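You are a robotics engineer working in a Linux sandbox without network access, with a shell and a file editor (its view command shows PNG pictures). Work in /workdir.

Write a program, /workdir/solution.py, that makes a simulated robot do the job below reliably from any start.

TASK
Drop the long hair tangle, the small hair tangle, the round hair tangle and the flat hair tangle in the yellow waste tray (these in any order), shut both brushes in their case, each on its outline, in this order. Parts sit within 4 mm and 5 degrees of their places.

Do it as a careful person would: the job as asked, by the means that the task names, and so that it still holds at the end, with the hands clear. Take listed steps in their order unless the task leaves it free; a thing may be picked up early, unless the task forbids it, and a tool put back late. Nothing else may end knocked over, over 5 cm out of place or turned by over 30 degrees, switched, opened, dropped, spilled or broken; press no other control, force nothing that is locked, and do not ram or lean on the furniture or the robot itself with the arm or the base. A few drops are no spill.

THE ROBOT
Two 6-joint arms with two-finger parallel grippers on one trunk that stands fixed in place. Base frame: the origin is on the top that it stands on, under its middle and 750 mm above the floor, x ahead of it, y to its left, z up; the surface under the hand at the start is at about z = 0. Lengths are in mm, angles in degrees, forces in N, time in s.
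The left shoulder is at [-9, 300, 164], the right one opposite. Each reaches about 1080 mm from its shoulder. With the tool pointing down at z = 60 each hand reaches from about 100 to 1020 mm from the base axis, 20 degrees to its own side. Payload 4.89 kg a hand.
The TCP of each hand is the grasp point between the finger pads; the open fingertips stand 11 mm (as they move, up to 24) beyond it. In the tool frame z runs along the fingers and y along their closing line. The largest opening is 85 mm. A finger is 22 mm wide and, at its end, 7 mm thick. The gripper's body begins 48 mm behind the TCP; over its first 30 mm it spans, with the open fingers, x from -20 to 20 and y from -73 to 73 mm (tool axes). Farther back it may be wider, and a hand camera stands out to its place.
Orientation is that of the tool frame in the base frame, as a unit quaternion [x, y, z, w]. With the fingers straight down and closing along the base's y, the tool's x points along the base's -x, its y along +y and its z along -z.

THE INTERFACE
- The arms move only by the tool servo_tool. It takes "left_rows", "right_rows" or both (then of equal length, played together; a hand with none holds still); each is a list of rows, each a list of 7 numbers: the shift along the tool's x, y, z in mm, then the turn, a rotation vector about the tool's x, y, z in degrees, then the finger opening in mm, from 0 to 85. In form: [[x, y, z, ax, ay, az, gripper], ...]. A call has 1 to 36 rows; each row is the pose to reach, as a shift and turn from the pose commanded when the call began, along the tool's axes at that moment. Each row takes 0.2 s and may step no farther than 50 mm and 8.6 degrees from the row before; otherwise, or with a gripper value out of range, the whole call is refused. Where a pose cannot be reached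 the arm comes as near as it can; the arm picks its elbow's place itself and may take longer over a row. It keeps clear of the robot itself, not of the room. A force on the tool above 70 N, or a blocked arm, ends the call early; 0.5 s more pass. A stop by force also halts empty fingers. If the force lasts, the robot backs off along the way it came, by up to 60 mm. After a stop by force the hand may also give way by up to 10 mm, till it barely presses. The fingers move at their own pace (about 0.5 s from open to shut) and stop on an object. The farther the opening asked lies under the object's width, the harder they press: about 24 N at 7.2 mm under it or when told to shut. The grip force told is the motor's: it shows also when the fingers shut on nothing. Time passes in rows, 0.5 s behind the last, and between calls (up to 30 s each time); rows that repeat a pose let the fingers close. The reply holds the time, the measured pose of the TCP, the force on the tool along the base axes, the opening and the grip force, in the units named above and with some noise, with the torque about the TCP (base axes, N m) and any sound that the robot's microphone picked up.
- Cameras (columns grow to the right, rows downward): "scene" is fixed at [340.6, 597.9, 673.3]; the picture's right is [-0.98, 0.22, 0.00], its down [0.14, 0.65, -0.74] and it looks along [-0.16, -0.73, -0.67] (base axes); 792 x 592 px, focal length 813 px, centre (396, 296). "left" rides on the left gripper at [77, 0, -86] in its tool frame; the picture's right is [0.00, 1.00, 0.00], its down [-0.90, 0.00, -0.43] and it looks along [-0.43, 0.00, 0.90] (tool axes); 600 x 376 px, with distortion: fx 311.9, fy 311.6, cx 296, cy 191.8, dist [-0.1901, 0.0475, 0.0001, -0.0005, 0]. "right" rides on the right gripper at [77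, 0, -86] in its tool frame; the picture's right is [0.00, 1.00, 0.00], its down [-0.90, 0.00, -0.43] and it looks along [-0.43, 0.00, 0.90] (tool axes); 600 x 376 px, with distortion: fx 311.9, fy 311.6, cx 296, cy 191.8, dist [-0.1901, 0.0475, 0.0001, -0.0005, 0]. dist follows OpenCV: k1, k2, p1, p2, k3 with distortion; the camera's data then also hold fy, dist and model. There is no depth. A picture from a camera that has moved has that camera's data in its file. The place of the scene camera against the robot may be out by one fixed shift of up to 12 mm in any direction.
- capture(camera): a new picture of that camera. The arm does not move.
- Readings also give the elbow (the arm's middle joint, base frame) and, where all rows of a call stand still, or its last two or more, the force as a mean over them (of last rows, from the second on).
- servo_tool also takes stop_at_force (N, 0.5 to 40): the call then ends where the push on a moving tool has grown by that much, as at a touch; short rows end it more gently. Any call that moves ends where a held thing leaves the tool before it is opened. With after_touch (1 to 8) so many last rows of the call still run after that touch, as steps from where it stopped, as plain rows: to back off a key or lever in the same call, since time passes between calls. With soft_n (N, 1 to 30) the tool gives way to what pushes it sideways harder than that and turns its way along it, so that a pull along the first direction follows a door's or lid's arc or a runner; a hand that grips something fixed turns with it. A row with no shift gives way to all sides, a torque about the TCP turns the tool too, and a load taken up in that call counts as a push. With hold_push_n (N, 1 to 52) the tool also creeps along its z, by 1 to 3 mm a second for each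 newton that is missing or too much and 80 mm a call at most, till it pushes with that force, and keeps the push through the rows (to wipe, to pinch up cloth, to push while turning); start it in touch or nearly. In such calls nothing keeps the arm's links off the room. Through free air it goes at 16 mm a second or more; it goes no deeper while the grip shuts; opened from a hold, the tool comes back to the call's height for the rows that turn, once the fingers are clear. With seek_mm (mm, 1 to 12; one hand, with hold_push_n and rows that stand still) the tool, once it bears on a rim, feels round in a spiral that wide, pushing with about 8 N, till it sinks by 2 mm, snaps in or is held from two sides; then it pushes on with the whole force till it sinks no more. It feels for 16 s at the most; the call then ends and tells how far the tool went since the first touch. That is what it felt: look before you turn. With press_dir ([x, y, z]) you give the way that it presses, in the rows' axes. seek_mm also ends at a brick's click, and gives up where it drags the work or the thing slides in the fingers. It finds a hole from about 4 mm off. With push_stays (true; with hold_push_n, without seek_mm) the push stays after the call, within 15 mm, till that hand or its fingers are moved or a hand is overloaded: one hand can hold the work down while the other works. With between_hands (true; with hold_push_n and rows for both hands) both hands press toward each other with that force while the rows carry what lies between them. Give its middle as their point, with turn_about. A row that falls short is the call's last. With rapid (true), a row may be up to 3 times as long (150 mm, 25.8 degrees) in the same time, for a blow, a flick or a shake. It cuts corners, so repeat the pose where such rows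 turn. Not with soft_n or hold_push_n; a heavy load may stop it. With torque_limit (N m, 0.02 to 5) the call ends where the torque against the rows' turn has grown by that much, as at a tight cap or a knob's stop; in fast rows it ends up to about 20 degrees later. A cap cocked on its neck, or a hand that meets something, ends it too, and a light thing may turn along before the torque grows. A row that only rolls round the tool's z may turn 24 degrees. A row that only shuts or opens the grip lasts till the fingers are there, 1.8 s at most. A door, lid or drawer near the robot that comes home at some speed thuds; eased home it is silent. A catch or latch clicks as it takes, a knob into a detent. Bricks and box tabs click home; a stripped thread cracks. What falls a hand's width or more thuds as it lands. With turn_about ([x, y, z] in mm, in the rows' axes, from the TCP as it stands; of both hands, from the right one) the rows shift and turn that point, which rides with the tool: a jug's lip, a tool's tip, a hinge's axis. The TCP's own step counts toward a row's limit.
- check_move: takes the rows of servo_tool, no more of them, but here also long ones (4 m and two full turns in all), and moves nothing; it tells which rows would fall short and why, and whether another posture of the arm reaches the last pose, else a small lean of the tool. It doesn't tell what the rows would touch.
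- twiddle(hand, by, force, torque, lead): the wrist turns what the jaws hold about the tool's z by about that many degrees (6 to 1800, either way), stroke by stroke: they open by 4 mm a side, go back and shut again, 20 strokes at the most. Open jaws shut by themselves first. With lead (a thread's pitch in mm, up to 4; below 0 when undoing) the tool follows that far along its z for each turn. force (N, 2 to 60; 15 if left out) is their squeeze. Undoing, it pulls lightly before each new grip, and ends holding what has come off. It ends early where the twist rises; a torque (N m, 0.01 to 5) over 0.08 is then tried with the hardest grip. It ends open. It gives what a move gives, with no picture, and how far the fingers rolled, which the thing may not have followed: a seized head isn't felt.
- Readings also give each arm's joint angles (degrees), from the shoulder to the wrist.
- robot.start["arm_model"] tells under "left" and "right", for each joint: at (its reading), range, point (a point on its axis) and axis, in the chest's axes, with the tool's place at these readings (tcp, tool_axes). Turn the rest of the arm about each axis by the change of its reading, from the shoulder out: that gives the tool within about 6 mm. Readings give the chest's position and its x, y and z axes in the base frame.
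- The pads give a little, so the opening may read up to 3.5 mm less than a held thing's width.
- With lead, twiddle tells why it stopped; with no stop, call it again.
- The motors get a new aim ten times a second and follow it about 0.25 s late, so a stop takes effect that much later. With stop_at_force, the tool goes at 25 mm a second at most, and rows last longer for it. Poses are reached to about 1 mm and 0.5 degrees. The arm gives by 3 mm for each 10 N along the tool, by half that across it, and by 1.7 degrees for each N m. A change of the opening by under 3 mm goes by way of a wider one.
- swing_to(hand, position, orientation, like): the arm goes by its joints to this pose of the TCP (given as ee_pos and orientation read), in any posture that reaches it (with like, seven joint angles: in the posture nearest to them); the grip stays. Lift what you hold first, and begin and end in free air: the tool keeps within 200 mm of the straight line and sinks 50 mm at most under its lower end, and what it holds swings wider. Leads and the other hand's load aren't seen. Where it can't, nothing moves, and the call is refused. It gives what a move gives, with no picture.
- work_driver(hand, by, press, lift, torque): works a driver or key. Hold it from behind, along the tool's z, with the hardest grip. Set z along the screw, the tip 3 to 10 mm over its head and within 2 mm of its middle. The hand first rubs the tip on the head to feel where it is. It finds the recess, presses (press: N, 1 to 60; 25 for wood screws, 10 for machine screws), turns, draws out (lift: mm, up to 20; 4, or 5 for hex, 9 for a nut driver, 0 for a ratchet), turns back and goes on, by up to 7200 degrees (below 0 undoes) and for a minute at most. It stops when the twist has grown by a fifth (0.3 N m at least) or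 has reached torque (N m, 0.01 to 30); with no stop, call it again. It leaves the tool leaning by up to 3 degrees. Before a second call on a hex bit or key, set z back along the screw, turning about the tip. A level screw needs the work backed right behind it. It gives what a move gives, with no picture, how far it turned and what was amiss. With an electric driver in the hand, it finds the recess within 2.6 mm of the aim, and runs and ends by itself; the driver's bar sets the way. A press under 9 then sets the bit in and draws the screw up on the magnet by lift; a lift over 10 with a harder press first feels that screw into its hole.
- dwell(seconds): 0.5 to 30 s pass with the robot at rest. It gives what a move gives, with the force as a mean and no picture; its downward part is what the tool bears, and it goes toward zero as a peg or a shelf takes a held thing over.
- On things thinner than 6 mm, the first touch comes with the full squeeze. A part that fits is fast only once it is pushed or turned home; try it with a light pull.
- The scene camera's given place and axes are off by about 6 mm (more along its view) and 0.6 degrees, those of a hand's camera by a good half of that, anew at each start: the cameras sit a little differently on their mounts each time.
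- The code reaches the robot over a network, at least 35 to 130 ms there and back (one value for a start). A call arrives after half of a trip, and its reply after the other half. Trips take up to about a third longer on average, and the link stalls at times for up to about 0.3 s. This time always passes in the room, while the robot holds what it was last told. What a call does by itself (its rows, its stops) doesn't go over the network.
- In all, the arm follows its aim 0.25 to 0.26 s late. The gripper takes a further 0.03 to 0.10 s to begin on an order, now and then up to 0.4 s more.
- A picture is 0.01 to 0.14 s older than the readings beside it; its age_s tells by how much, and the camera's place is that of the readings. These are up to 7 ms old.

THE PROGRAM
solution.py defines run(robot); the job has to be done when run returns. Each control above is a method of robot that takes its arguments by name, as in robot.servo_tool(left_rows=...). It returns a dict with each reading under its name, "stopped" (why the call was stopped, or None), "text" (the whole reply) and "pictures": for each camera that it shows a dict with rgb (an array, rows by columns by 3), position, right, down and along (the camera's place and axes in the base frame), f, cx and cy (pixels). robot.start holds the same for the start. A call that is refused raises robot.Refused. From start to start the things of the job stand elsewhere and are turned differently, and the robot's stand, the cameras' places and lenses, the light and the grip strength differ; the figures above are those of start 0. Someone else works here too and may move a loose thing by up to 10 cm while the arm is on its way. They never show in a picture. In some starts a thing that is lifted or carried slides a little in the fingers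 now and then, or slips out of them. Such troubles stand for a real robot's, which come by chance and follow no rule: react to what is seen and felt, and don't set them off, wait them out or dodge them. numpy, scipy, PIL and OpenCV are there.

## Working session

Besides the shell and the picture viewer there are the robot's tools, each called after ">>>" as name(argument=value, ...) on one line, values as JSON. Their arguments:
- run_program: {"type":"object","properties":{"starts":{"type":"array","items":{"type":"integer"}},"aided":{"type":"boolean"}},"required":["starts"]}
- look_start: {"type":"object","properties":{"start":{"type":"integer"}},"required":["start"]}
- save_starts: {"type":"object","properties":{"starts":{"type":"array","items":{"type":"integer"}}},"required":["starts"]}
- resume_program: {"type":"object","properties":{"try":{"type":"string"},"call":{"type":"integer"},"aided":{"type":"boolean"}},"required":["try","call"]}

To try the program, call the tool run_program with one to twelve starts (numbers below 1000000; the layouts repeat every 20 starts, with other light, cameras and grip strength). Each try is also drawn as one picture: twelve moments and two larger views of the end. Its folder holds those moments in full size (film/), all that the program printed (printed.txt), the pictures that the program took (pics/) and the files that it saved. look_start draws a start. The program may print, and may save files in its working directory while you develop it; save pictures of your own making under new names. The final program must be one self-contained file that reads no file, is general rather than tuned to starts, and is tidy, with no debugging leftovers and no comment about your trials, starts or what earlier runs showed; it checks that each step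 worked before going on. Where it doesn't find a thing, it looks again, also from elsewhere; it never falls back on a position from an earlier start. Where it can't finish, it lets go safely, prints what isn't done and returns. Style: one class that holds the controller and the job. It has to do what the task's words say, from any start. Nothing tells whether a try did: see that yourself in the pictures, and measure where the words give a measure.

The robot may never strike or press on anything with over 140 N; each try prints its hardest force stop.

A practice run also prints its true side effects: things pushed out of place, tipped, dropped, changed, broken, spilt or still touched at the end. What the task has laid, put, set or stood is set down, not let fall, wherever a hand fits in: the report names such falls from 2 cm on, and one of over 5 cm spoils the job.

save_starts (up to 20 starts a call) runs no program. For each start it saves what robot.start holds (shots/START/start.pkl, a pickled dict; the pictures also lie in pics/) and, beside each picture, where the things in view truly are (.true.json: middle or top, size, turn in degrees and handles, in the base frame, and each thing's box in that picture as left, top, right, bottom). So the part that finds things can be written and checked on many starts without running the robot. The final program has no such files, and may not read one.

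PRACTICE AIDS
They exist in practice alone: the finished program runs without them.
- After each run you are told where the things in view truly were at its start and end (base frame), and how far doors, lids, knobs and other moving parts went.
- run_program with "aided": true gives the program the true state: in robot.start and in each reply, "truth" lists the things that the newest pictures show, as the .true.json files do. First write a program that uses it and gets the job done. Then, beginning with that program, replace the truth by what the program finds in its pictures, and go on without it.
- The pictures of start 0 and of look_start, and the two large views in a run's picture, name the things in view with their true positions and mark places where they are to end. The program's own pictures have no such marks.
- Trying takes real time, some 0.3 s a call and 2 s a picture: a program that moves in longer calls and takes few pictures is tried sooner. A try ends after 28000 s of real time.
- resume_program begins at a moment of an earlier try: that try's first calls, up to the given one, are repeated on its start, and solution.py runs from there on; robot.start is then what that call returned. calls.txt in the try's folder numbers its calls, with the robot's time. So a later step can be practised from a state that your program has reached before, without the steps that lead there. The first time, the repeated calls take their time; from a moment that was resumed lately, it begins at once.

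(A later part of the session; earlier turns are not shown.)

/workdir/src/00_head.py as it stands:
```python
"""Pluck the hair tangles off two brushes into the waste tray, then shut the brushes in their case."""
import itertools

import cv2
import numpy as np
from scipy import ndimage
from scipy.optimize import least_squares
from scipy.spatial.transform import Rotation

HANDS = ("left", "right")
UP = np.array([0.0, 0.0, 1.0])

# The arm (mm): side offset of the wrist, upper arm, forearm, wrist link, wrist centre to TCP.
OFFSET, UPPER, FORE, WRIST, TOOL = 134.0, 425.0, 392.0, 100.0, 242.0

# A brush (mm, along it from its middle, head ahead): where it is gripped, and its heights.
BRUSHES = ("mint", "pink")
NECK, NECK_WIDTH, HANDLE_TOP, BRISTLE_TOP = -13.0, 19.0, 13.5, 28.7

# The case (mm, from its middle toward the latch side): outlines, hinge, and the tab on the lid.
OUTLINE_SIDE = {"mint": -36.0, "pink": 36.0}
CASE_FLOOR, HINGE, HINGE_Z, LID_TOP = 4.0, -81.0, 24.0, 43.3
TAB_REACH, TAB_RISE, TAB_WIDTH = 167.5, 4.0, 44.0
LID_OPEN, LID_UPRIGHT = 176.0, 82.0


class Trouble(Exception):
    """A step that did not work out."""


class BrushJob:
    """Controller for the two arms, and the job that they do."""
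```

```bash
cd /workdir; ls; ls src runs; wc -l src/*; cat mkaid.sh
```

```text
crop.py
dry.py
exp.py
feas.py
geo.py
lib0.py
meta.pkl
mkaid.sh
mkexp.sh
mont.py
pics
runs
shots
solution.py
src
start0
tr.py
v
runs:
002_start0
003_start0
004_start0
005_start0
006_start0
007_start0
008_start0
009_start0
009_start15

src:
00_head.py
10_kin.py
20_move.py
30_view.py
50_look.py
60_job.py
dev_aid.py
dev_base.py
   33 src/00_head.py
  148 src/10_kin.py
  148 src/20_move.py
  113 src/30_view.py
   36 src/50_look.py
  287 src/60_job.py
   41 src/dev_aid.py
   20 src/dev_base.py
  826 total
cat src/00_head.py src/10_kin.py src/20_move.py src/30_view.py src/50_look.py src/60_job.py src/dev_aid.py > solution.py
```

```bash
cd /workdir; cat src/00_head.py src/10_kin.py src/20_move.py
```

```text
"""Pluck the hair tangles off two brushes into the waste tray, then shut the brushes in their case."""
import itertools

import cv2
import numpy as np
from scipy import ndimage
from scipy.optimize import least_squares
from scipy.spatial.transform import Rotation

HANDS = ("left", "right")
UP = np.array([0.0, 0.0, 1.0])

# The arm (mm): side offset of the wrist, upper arm, forearm, wrist link, wrist centre to TCP.
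OFFSET, UPPER, FORE, WRIST, TOOL = 134.0, 425.0, 392.0, 100.0, 242.0

# A brush (mm, along it from its middle, head ahead): where it is gripped, and its heights.
BRUSHES = ("mint", "pink")
NECK, NECK_WIDTH, HANDLE_TOP, BRISTLE_TOP = -13.0, 19.0, 13.5, 28.7

# The case (mm, from its middle toward the latch side): outlines, hinge, and the tab on the lid.
OUTLINE_SIDE = {"mint": -36.0, "pink": 36.0}
CASE_FLOOR, HINGE, HINGE_Z, LID_TOP = 4.0, -81.0, 24.0, 43.3
TAB_REACH, TAB_RISE, TAB_WIDTH = 167.5, 4.0, 44.0
LID_OPEN, LID_UPRIGHT = 176.0, 82.0


class Trouble(Exception):
    """A step that did not work out."""


class BrushJob:
    """Controller for the two arms, and the job that they do."""

    def __init__(self, robot):
        self.robot = robot
        self.now = dict(robot.start)
        chest = np.array(robot.start["chest position"], float)
        model = robot.start["arm_model"]
        self.base = {h: chest + model[h]["point"][0] for h in HANDS}
        self.limits = {h: np.radians(np.delete(np.array(model[h]["range"], float), 2, axis=0)) for h in HANDS}
        self.aim = {h: self.pose(h) for h in HANDS}
        self.doubt = {h: 0.5 for h in HANDS}
        self.opening = {h: min(85.0, self.now[h + "_grip_width"]) for h in HANDS}
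        self.load = {h: None for h in HANDS}
        self.wall = 590.0
        self.things = {}
        self.busy = 250.0
        self.lid = LID_OPEN
        self.carried = None
        self.rest = {"left": (np.array([400.0, 300, 420]), self.attitude(0)), "right": (np.array([360.0, -680, 330]), self.attitude(0))}
        self.mount, self.mount_error = {}, {camera: np.zeros(6) for camera in (*HANDS, "scene")}
        for hand in HANDS:
            picture, (p, R) = robot.start["pictures"][hand], self.pose(hand)
            axes = np.array([picture["right"], picture["down"], picture["along"]], float) @ R
            self.mount[hand] = (picture["position"] - p) @ R, axes, self.lens(picture), np.array(picture["rgb"].shape[1::-1])
        self.rng = np.random.default_rng(0)
        self.setup()

    # ------------------------------------------------------------------ geometry

    @staticmethod
    def heading(angle):
        """Level unit vector at this angle (degrees) from the base's x."""
        a = np.radians(angle)
        return np.stack([np.cos(a), np.sin(a), np.zeros_like(a)], -1)

    @staticmethod
    def wrap(angle):
        return (angle + 180.0) % 360.0 - 180.0

    @classmethod
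    def attitude(cls, yaw, lean=0.0, toward=0.0):
        """Tool axes: fingers down, camera opposite to the heading yaw, then leant to point toward a heading."""
        yaw, lean, toward = np.broadcast_arrays(*(np.asarray(v, float) for v in (yaw, lean, toward)))
        down = np.stack([-cls.heading(yaw), cls.heading(yaw + 90), -UP * np.ones(yaw.shape + (1,))], -1)
        turn = cls.heading(toward - 90) * np.radians(lean)[..., None]
        return Rotation.from_rotvec(turn.reshape(-1, 3)).as_matrix().reshape(down.shape) @ down

    @staticmethod
    def tip(opening):
        """How far the fingertips stand beyond the TCP at this opening."""
        return np.interp(opening, [0, 12, 30, 40, 50, 60, 70, 85], [23.8, 24.1, 23.5, 22.5, 20.9, 18.8, 16.2, 11.0])

    def joints(self, hand, p, R):
        """Joint angles (radians) for tool poses in the working posture, and how far (degrees) they are from a limit."""
        side = 1.0 if hand == "right" else -1.0
        t = R[..., 2]
        w = p - TOOL * t - self.base[hand]
        rho = np.hypot(w[..., 0], w[..., 1])
        psi = np.arctan2(w[..., 1], w[..., 0]) - side * np.arcsin(np.minimum(OFFSET / rho, 1))
        e, n = self.heading(np.degrees(psi)), self.heading(np.degrees(psi) + 90)
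        q5 = np.arccos(np.clip(side * (t * n).sum(-1), -1, 1))
        beta = np.arctan2(-(t * e).sum(-1), -t[..., 2])
        link = e * np.cos(beta)[..., None] - UP * np.sin(beta)[..., None]
        r, z = (w * e).sum(-1) - WRIST * np.cos(beta), w[..., 2] + WRIST * np.sin(beta)
        q3 = np.arccos(np.clip((r * r + z * z - UPPER ** 2 - FORE ** 2) / (2 * UPPER * FORE), -1, 1))
        q1 = np.arctan2(r, z) - np.arctan2(FORE * np.sin(q3), UPPER + FORE * np.cos(q3))
        q6 = np.arctan2(side * (np.cross(-link, R[..., 0]) * t).sum(-1), -(link * R[..., 0]).sum(-1))
        q = np.stack([side * psi, q1, q3, q1 + q3 - beta, q5, q6], -1)
        low, high = self.limits[hand].T + np.radians([[0, 0, 14, 0, 188, 0], [0, 0, 0, 0, -8, 0]])
        slack = np.degrees(np.minimum(q - low, high - q).min(-1))
        return q, np.minimum(slack, (rho - OFFSET - 25) / 3)

    def linkage(self, hand, q):
        """Elbow, wrist joint, wrist centre, side axis, wrist link and tool pose for joint angles."""
        side = 1.0 if hand == "right" else -1.0
        psi = np.degrees(side * q[..., 0])
        e, n = self.heading(psi), side * self.heading(psi + 90)
        q1, q3, q4, q5, q6 = (q[..., k, None] for k in range(1, 6))
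        beta = q1 + q3 - q4
        elbow = self.base[hand] + UPPER * (e * np.sin(q1) + UP * np.cos(q1))
        wrist = elbow + FORE * (e * np.sin(q1 + q3) + UP * np.cos(q1 + q3))
        link = e * np.cos(beta) - UP * np.sin(beta)
        t = n * np.cos(q5) - (UP * np.cos(beta) + e * np.sin(beta)) * np.sin(q5)
        x = -link * np.cos(q6) - side * np.cross(t, link) * np.sin(q6)
        centre = wrist + OFFSET * n + WRIST * link
        return elbow, wrist, centre, n, link, centre + TOOL * t, np.stack([x, np.cross(t, x), t], -1)

    def hand_balls(self, opening):
        """Balls (x, y, z, radius in the tool frame) around the gripper and its camera; the last six are the fingers."""
        half, tip = opening / 2, self.tip(opening)
        balls = [(0, 0, -150, 41), (0, 0, -118, 41), (80, 0, -98, 23), (50, 0, -114, 13), (-46, 0, -88, 22),
                 (-46, 0, -112, 22), (0, 18, -76, 27), (0, -18, -76, 27)]
        for s in (1, -1):
            balls += [(0, s * (42 + 0.2 * half), -60 - 0.5 * half, 20), (0, s * (24 + 0.8 * half), tip - 62, 20),
                      (0, s * (half + 14), tip - 46, 18)]
        for s in (1, -1):
            balls += [(0, s * (half + 4), tip - 24, 13), (5, s * (half + 3), tip - 7, 7), (-5, s * (half + 3), tip - 7, 7)]
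        return np.array(balls, float)

    def body(self, hand, q, opening=None):
        """Centres and radii of balls around the whole arm, from the foot to the fingers and what they carry."""
        elbow, wrist, centre, n, link, p, R = self.linkage(hand, q)
        foot = self.base[hand] + 0 * n
        bars = [(foot - 135 * UP, foot + 10 * UP, 3, 68), (foot + 70 * n, foot + 158 * n, 3, 62),
                (foot + 138 * n + (elbow - foot) / 8, elbow + 138 * n, 8, 51), (elbow + 15 * n, elbow + 150 * n, 4, 60),
                (elbow + 7 * n + (wrist - elbow) / 9, wrist + 7 * n, 9, 42), (wrist - 15 * n, wrist + 95 * n, 4, 43),
                (centre - 118 * link, centre - 40 * link, 3, 43), (centre - 20 * R[..., 2], centre + 58 * R[..., 2], 3, 43)]
        balls = self.hand_balls(self.opening[hand] if opening is None else opening)
        if self.load[hand] is not None:
            balls = np.vstack([balls, self.load[hand]])
        centres = [a + (b - a) * k for a, b, count, _ in bars for k in np.linspace(0, 1, count)]
        centres = np.concatenate([np.stack(centres, -2), p[..., None, :] + balls[:, :3] @ np.swapaxes(R, -1, -2)], -2)
        return centres, np.concatenate([[r for _, _, count, r in bars for _ in range(count)], balls[:, 3]])

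    @staticmethod
    def gap(a, ra, b, rb):
        """Least distance between two sets of balls."""
        d2 = (a * a).sum(-1)[..., :, None] + (b * b).sum(-1)[..., None, :] - 2 * a @ np.swapaxes(b, -1, -2)
        return (np.sqrt(np.maximum(d2, 0)) - ra[:, None] - rb).min((-1, -2))

    def box_gap(self, points, box):
        """Distance of points from an upright box (x, y, yaw, half length, half width, height) on the counter."""
        x, y, yaw, length, width, height = box
        d = points - [x, y, 0]
        out = np.stack([abs(d @ self.heading(yaw)) - length, abs(d @ self.heading(yaw + 90)) - width, d[..., 2] - height], -1)
        return np.linalg.norm(np.maximum(out, 0), axis=-1) + np.minimum(out.max(-1), 0)

    def clearance(self, hand, q, opening=None, touch=(), other=True):
        """Room (mm) left around an arm at these joint angles; its fingers and load may meet the things in touch."""
        c, r = self.body(hand, q, opening)
        upper, forearm, wrist, tool, fingers = 6, 18, 27, 37, 51
        mast = np.array([(x, 0, 85, 33) for x in (-90, -50, -10, 20, 40)] + [(0, 0, 25, 52)]
                        + [(-10 - 0.207 * h, 0, 94 + h, 22) for h in range(20, 900, 30)], float)
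        gaps = [self.gap(c[..., wrist:, :], r[wrist:], c[..., :upper + 6, :], r[:upper + 6]),
                self.gap(c[..., tool:, :], r[tool:], c[..., forearm:wrist + 1, :], r[forearm:wrist + 1]) + 8,
                self.gap(c[..., upper:, :], r[upper:], mast[:, :3], mast[:, 3]),
                (self.wall - c[..., 0] - r).min(-1)]
        if other:
            mate = HANDS[hand == "left"]
            gaps.append(self.gap(c, r, *(self.body(mate, self.angles(mate)) if other is True else other)))
        for name, box in self.obstacles():
            part = slice(forearm, fingers if name in touch else None)
            gaps.append((self.box_gap(c[..., part, :], box) - r[part]).min(-1))
        return np.min(gaps, axis=0)

    def room(self, hand, p, R, **how):
        """Clearance at tool poses; negative where they are out of reach."""
        q, slack = self.joints(hand, np.asarray(p, float), R)
        return np.minimum(self.clearance(hand, q, **how), 4 * slack - 4)

    # ------------------------------------------------------------------ moving

    def pose(self, hand):
        return np.array(self.now[hand + "_ee_pos"], float), Rotation.from_quat(self.now[hand + "_orientation"]).as_matrix()

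    def angles(self, hand):
        return self.joints(hand, *self.aim[hand])[0]

    def width(self, hand):
        return self.now[hand + "_grip_width"]

    def call(self, control, **arguments):
        reply = getattr(self.robot, control)(**arguments)
        self.now.update(reply)
        return reply

    def play(self, hand, poses, openings=None, **options):
        """Run one hand through poses, a row each. Returns why it was stopped, or None."""
        poses = list(poses)
        openings = [self.opening[hand]] * len(poses) if openings is None else list(openings)
        while poses:
            p0, R0 = self.aim[hand]
            rows = []
            for (p, R), opening in zip(poses[:36], openings):
                turn = Rotation.from_matrix(R0.T @ R).as_rotvec(degrees=True)
                if rows and np.linalg.norm(turn) > 120:
                    break
                rows.append([float(v) for v in (*(R0.T @ (p - p0)), *turn, np.clip(opening, 0, 85))])
            reply = self.call("servo_tool", **{hand + "_rows": rows}, **options)
            self.opening[hand] = rows[-1][6]
            goal, (p, R) = poses[len(rows) - 1], self.pose(hand)
            miss = np.linalg.norm(goal[0] - p)
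            if reply["stopped"] or "hold_push_n" in options or miss > 8:
                self.aim[hand], self.doubt[hand] = (p, R), 1.0
                return reply["stopped"] or (None if "hold_push_n" in options else "fell short")
            # The commanded pose is not told, so after a stop it is learnt again from moves in free air.
            free = np.linalg.norm(self.now[hand + "_wrist_force"]) < 2.5 and np.abs(rows[-1][:6]).max() > 1
            gain = self.doubt[hand] / (self.doubt[hand] + 1) if free else 0.0
            self.doubt[hand] *= 1 - gain
            self.aim[hand] = self.between(goal, (p, R), gain)
            poses, openings = poses[len(rows):], openings[len(rows):]
        return None

    @staticmethod
    def between(a, b, k):
        turn = Rotation.from_matrix(a[1].T @ b[1]).as_rotvec()
        return a[0] + (b[0] - a[0]) * k, a[1] @ Rotation.from_rotvec(turn * k).as_matrix()

    def line(self, a, b, step, turn=6.0):
        angle = np.degrees(Rotation.from_matrix(a[1].T @ b[1]).magnitude())
        count = int(max(1, np.ceil(np.linalg.norm(b[0] - a[0]) / step), np.ceil(angle / turn)))
        return [self.between(a, b, k / count) for k in range(1, count + 1)]

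    def move(self, hand, p, R=None, step=15.0, opening=None, **options):
        """Go in a straight line, step mm a row."""
        goal = np.asarray(p, float), self.aim[hand][1] if R is None else R
        poses = self.line(self.aim[hand], goal, step) + [goal]
        return self.play(hand, poses, None if opening is None else [opening] * len(poses), **options)

    def rise(self, hand, by, step=12.0):
        return self.move(hand, self.aim[hand][0] + by * UP, step=step)

    def grip(self, hand, opening):
        """Open or shut the fingers in place, and return the width that they stop at."""
        self.play(hand, [self.aim[hand]] * 2, [opening] * 2)
        return self.width(hand)

    def leg(self, hand, qa, qb, straight, margin, opening):
        """Joint angles along a way between two postures, straight or by the joints; None where it is not clear."""
        k = np.linspace(0, 1, int(np.degrees(np.abs(qb - qa).max()) / 1.5) + 8)[:, None]
        q = qa + (qb - qa) * k
        p, R = self.linkage(hand, q)[5:]
        if straight:
            p = p[0] + (p[-1] - p[0]) * k
        again, slack = self.joints(hand, p, R)
        q = again if straight else q
        if np.abs(again - q).max() > 0.01 or np.abs(np.diff(q, axis=0)).max() > 0.25:
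            return None
        room = np.minimum(self.clearance(hand, q, opening), 4 * slack)
        along = np.concatenate([[0], np.cumsum(np.linalg.norm(np.diff(p, axis=0), axis=1))])
        need = np.minimum(margin, np.minimum(room[0] - 3 + 0.1 * along, room[-1] - 3 + 0.1 * (along[-1] - along)))
        return q if (room >= need).all() else None

    def route(self, hand, p, R, opening, margin=22.0):
        """Joint angles along a clear way to a pose: direct, over the top, or by a point found at random."""
        start, goal = self.angles(hand), self.joints(hand, p, R)[0]
        here = self.aim[hand]

        def raised(pose, by, lean=1.0):
            z = pose[1][:, 2]
            upright = Rotation.from_rotvec(np.cross(z, -UP) * (1 - lean)).as_matrix() @ pose[1]
            return pose[0] + by * UP, upright

        def ways():
            yield []
            for by in (40, 90, 160):
                top = max(here[0][2], p[2]) + by
                yield [raised(here, top - here[0][2]), raised((p, R), top - p[2])]
            for _ in range(150):
                q = start + (goal - start) * self.rng.uniform(0, 1, 6)
                at, axes = self.linkage(hand, q)[5:]
                via = raised((at + self.rng.normal(0, [110, 110, 0]), axes), self.rng.uniform(0, 220), self.rng.uniform())
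                ends = [(pose[0] + self.rng.uniform(0, 70) * (UP - pose[1][:, 2]), pose[1]) for pose in (here, (p, R))]
                yield [via] if self.rng.uniform() < 0.4 else [ends[0], via, ends[1]]

        for stops in ways():
            if any(self.room(hand, *stop, opening=opening) < margin / 2 for stop in stops):
                continue
            postures = [start] + [self.joints(hand, *stop)[0] for stop in stops] + [goal]
            legs = []
            for qa, qb in zip(postures, postures[1:]):
                way = self.leg(hand, qa, qb, True, margin, opening)
                way = self.leg(hand, qa, qb, False, margin, opening) if way is None else way
                if way is None:
                    break
                legs.append(way)
            else:
                return legs
        raise Trouble(f"no clear way for the {hand} hand")

    def travel(self, hand, p, R, opening=None, step=36.0, make_way=True):
        """Go to a pose through free air by a clear way; the other arm makes way if need be."""
        p = np.asarray(p, float)
        opening = self.opening[hand] if opening is None else opening
        widest, mate = max(opening, self.opening[hand]), HANDS[hand == "left"]
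        if make_way and self.gap(*self.body(hand, self.joints(hand, p, R)[0]), *self.body(mate, self.angles(mate))) < 30:
            self.park(mate)
        try:
            legs = self.route(hand, p, R, widest)
        except Trouble:
            if not make_way:
                raise
            self.park(mate)
            legs = self.route(hand, p, R, widest)
        poses = []
        for q in legs:
            at, axes = self.linkage(hand, q)[5:]
            turns = np.degrees(Rotation.from_matrix(np.swapaxes(axes[:-1], 1, 2) @ axes[1:]).magnitude())
            cost = np.max([np.linalg.norm(np.diff(at, axis=0), axis=1) / step, turns / (step / 5.2),
                           np.degrees(np.abs(np.diff(q, axis=0)).max(1)) / 9], axis=0)
            cost = np.concatenate([[0], np.cumsum(cost + 1e-6)])
            marks = np.concatenate([[0.4], np.arange(1.2, cost[-1] - 0.5, 1.0), [cost[-1] - 0.3, cost[-1]]])
            q = np.stack([np.interp(np.sort(marks), cost, column) for column in q.T], -1)
            poses += zip(*self.linkage(hand, q)[5:])
        stopped = self.play(hand, poses + [(p, R)], [opening] * (len(poses) + 1))
        if stopped:
            raise Trouble(f"the {hand} hand was stopped on its way: {stopped}")
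```

```bash
cd /workdir; cat src/30_view.py src/50_look.py src/dev_aid.py
```

```text
    # ------------------------------------------------------------------ what stands where

    def place(self, spot, along=0.0, across=0.0, z=0.0):
        """Point given in the frame of a thing at spot (x, y, yaw)."""
        along, across, z = (np.asarray(v, float)[..., None] for v in (along, across, z))
        return np.array([spot[0], spot[1], 0.0]) + along * self.heading(spot[2]) + across * self.heading(spot[2] + 90) + z * UP

    def outline_spot(self, colour, case=None):
        case = self.things["case"] if case is None else case
        return np.array([*self.place(case, OUTLINE_SIDE[colour])[:2], case[2] + 90])

    def obstacles(self):
        """Named boxes that the arms keep off."""
        boxes = [("counter", (0, 0, 0, 3000, 3000, -8))]
        for name, spot in self.things.items():
            if name == "tray":
                parts = [(0, 60, 80, 35)]
            elif name == "case":
                parts = [(0, 80, 118, 44)] if self.lid == 0 else [(0, 80, 118, 24), (-166, 86, 118, 34)]
                if 0 < self.lid < 150:
                    parts[1] = (-80, 25, 118, 195)
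            else:
                parts = [] if name == self.carried else [(62, 50, 24, 36), (-50, 62, 18, 14)]
            boxes += [(name, (*self.place(spot, along)[:2], spot[2], *size)) for along, *size in parts]
        # The toiletries stand to the left of the case, the taller ones farther off.
        return boxes + [("toiletries", (450, self.busy + start + 500, 0, 300, 500, height))
                        for start, height in ((20, 20), (170, 130), (320, 300))]

    def park(self, hand):
        p, R = self.rest[hand]
        if np.linalg.norm(self.aim[hand][0] - p) > 10:
            self.travel(hand, p, R, make_way=False)

    def parked(self, hand):
        """Balls around the other arm as it stands when parked."""
        mate = HANDS[hand == "left"]
        return self.body(mate, self.joints(mate, *self.rest[mate])[0], 85)

    # ------------------------------------------------------------------ cameras

    def snap(self, camera):
        return self.view(camera, self.call("capture", camera=camera)["pictures"][camera])

    def view(self, camera, picture):
        """A picture with its camera's data, and the balls of the robot that may hide something in it."""
        balls = []
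        for hand in HANDS:
            c, r = self.body(hand, self.joints(hand, *self.pose(hand))[0], self.width(hand))
            keep = np.arange(len(r)) < 57
            if hand == camera:
                keep[[39, 40]] = False
            balls.append(np.column_stack([c, r])[keep])
        axes = np.array([picture["right"], picture["down"], picture["along"]], float)
        return dict(camera=camera, rgb=np.asarray(picture["rgb"])[..., :3], at=np.array(picture["position"], float), axes=axes,
                    lens=self.lens(picture), balls=np.vstack(balls))

    @staticmethod
    def lens(picture):
        return np.array([picture["f"], picture.get("fy", picture["f"]), picture["cx"], picture["cy"],
                         *np.asarray(picture.get("dist", np.zeros(5)), float)[:5]])

    def eye(self, view, error=None):
        """Place and axes of a view's camera, with the error of its mount taken out."""
        error = self.mount_error[view["camera"]] if error is None else error
        return view["at"] + error[:3] @ view["axes"], Rotation.from_rotvec(error[3:], degrees=True).as_matrix().T @ view["axes"]

    @staticmethod
    def pixels(lens, c):
        """Pixels of points given in the camera's frame; far outside the picture for those that it cannot see."""
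        fx, fy, cx, cy, k1, k2, p1, p2, k3 = lens
        depth = np.maximum(c[..., 2], 1e-3)
        x, y = c[..., 0] / depth, c[..., 1] / depth
        r = np.minimum(x * x + y * y, 4.0)
        bend = 1 + r * (k1 + r * (k2 + r * k3))
        uv = np.stack([fx * (x * bend + 2 * p1 * x * y + p2 * (r + 2 * x * x)) + cx,
                       fy * (y * bend + p1 * (r + 2 * y * y) + 2 * p2 * x * y) + cy], -1)
        return np.where((r < 4.0)[..., None], uv, -1000.0)

    def project(self, view, points, error=None):
        at, axes = self.eye(view, error)
        return self.pixels(view["lens"], (points - at) @ axes.T)

    @staticmethod
    def hidden(eye, points, centres, radii):
        """Whether balls stand between an eye and each point."""
        rays, to = points - eye[..., None, :], centres - eye[..., None, :]
        length = np.linalg.norm(rays, axis=-1)[..., None]
        along = np.minimum(rays @ np.swapaxes(to, -1, -2) / length, length)
        off = (to * to).sum(-1)[..., None, :] - 2 * along * (rays @ np.swapaxes(to, -1, -2) / length) + along ** 2
        return ((off < radii ** 2) & (along > 0)).any(-1)

    def vantage(self, hand, points, height, yaws, opening=85.0, shun=()):
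        """Tool pose from which the hand's camera sees these points best from about this height, or None."""
        choices = itertools.product(yaws, ((25, 0), (8, 0), (40, 0), (35, 50), (35, -50)), (-0.3, 0, 0.3), (-0.3, 0, 0.3))
        yaw, lean, swing, dx, dy = np.array([(a, *b, c, d) for a, b, c, d in choices], float).T
        R = self.attitude(yaw, lean, yaw + 180 + swing)
        eye = points.mean(0) + height * np.column_stack([dx, dy, np.ones_like(dx)])
        mount, axes, lens, size = self.mount[hand]
        p = eye - R @ mount
        fits = self.room(hand, p, R, opening=opening, other=self.parked(hand)) > 24
        for used in shun:
            fits &= np.linalg.norm(p - used, axis=1) > 50
        if not fits.any():
            return None
        p, R, eye, aside = p[fits], R[fits], eye[fits], np.hypot(dx, dy)[fits]
        q = self.joints(hand, p, R)[0]
        c, r = self.body(hand, q, opening)
        keep = np.delete(np.arange(57), [39, 40])
        uv = self.pixels(lens, (points - eye[:, None]) @ R @ axes.T)
        seen = ((uv > 12) & (uv < size - 12)).all(-1) & ~self.hidden(eye, points, c[:, keep], r[keep] + 3)
        score = 10 * seen.mean(1) - 2 * aside - 0.25 * np.abs(q - self.angles(hand)).max(1) - np.abs(uv - size / 2).mean((1, 2)) / 400
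        return p[score.argmax()], R[score.argmax()]

    # ------------------------------------------------------------------ looking

    def survey(self):
        for hand, y in (("left", 60), ("right", -620), ("right", -300)):
            points = np.array([(x, y + dy, 0.0) for x in (120, 300, 480, 560) for dy in (-300, -100, 100, 300)])
            if hand == "right":
                self.park("left")
            self.travel(hand, *self.vantage(hand, points, 480, (0,)), 85)
            self.tag='survey'; self.snap(hand)
        self.park("right")
        self.tag='survey'; self.snap("scene")
        self.fake_all()

    def calibrate(self, hand):
        points = self.place(self.things["case"], *np.array(list(itertools.product((-50, 0, 50), (-100, 20, 60, 105)))).T, CASE_FLOOR)
        for yaws, height in (((-80, -60), 200), ((0,), 240), ((80, 60), 200)):
            pose = self.vantage(hand, points, height, yaws)
            if pose:
                self.travel(hand, *pose, 85)
                self.tag='calib'; self.snap(hand)
        self.park(hand)

    def inspect(self, name):
        spot = self.things[name]
        if name in BRUSHES:
            points = self.place(spot, np.linspace(-110, 110, 12), 0, 15)
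        else:
            points = self.place(spot, *np.array(list(itertools.product((-60, 0, 60), (-100, -50, 0, 50, 100)))).T, 10)
        self.travel("right", *self.vantage("right", points, 190, spot[2] + np.array([0, 90, 180, -90])), 85)
        self.tag='inspect '+name; view=self.snap("right"); self.fake_all()
        return view

    def confirm(self, name, hand):
        self.tag='confirm '+name; self.snap(hand); old=self.things[name]; self.fake_all()
        if np.hypot(*(old-self.things[name])[:2])>15: print('MOVED',name,old,self.things[name]); raise Trouble('moved')

    NAMES={'mint':'mint hairbrush','pink':'pink hairbrush','case':'brush case','tray':'yellow waste tray'}
    def setup(self):
        self.T={}; self.upd(self.robot.start); self.meta=[]; self.tag=''; self.binned=0; self.floor={c:0.0 for c in BRUSHES}
        snap=self.snap
        def snap2(c):
            v=snap(c); self.upd(self.now)
            self.meta.append(dict(tag=self.tag,view={k:x for k,x in v.items() if k!='rgb'},T=dict(self.T),fresh=[t['name'] for t in self.now.get('truth') or []],things=dict(self.things),pose={h:self.pose(h) for h in HANDS},w={h:self.width(h) for h in HANDS},clock=self.now['clock']))
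            pickle.dump(self.meta,open('meta.pkl','wb')); return v
        self.snap=snap2
    def upd(self,o):
        for x in o.get('truth') or []: self.T[x['name']]=x
    def fake_all(self):
        for k,n in self.NAMES.items():
            if k!=self.carried: self.things[k]=np.array([*self.T[n]['centre'][:2],self.T[n]['yaw']],float)
        L=self.T['brush case lid']
        if L['now']>170: 
            d=np.array(self.T['brush case']['centre'])-np.array(L['handles'][0]); self.things['case'][2]=np.degrees(np.arctan2(d[1],d[0]))
        self.busy=self.place(self.things['case'],[80,80,-250,-250],[118,-118,118,-118])[:,1].max()
        s=self.robot.start
        self.wall=390+min(EDGES,key=lambda e:abs(e[0]-s['left_ee_pos'][0])+abs(e[1]-s['left_ee_pos'][1])+abs(e[2]-s['left_ee_pos'][2]))[3]
    def hair_on(self,colour,view):
        s=self.things[colour]; out=[]
        for n,t in self.T.items():
            if 'tangle' in n:
                d=np.array(t['centre'])-self.place(s); a=d@self.heading(s[2])
                if 10<a<115 and abs(d@self.heading(s[2]+90))<15: out.append(float(a))
        return sorted(out)
    def note(self,tag,hand):
        self.tag=tag; self.snap(hand); p,R=self.pose(hand)
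        if self.carried:
            t=self.T[self.NAMES[self.carried]]; print('  ',tag,'inhand',((np.array(t['centre'])-p)@R).round(1),'yaw',t['yaw'],'tilt',t['tilt'],'w',self.width(hand))
        elif tag.startswith(('up','shut','tab')): print('  ',tag,self.T['brush case lid']['now'],self.T['brush case']['centre'],self.T['brush case']['yaw'])
    def st(s,h,tag=''):
        L=s.now; print('  ',tag,'z',L[h+'_ee_pos'][2],'F',L.get(h+'_mean force'),'w',L[h+'_grip_width'],'gf',L[h+'_gripper_force'],'t',L['clock'],L.get('stopped') or '')

import pickle, traceback
def run(robot):
    b=BrushJob(robot)
    try: b.run(); print('DONE')
    except Trouble as e: print('TROUBLE',e); print(traceback.format_exc()[-500:])
EDGES= [[473.8, 26.7, 325.0, 205], [384.8, -53.0, 331.8, 230], [474.1, -22.8, 300.4, 200], [472.8, -42.4, 302.6, 250], [387.3, -29.2, 343.1, 205], [474.1, -24.7, 300.6, 245], [560.0, -32.2, 312.9, 240], [467.3, -84.1, 293.8, 235], [474.7, -6.2, 253.8, 255], [386.5, -40.4, 337.2, 255], [473.9, 31.8, 277.5, 205], [594.1, -43.2, 274.2, 245], [469.3, -71.6, 275.7, 235], [385.5, -48.7, 297.5, 245], [474.6, -11.4, 256.3, 245], [474.1, -20.6, 301.0, 240], [552.6, -96.4, 263.0, 250], [387.2, -33.5, 348.3, 245], [468.7, -75.3, 263.9, 255], [557.8, -61.3, 307.3, 255]]
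```

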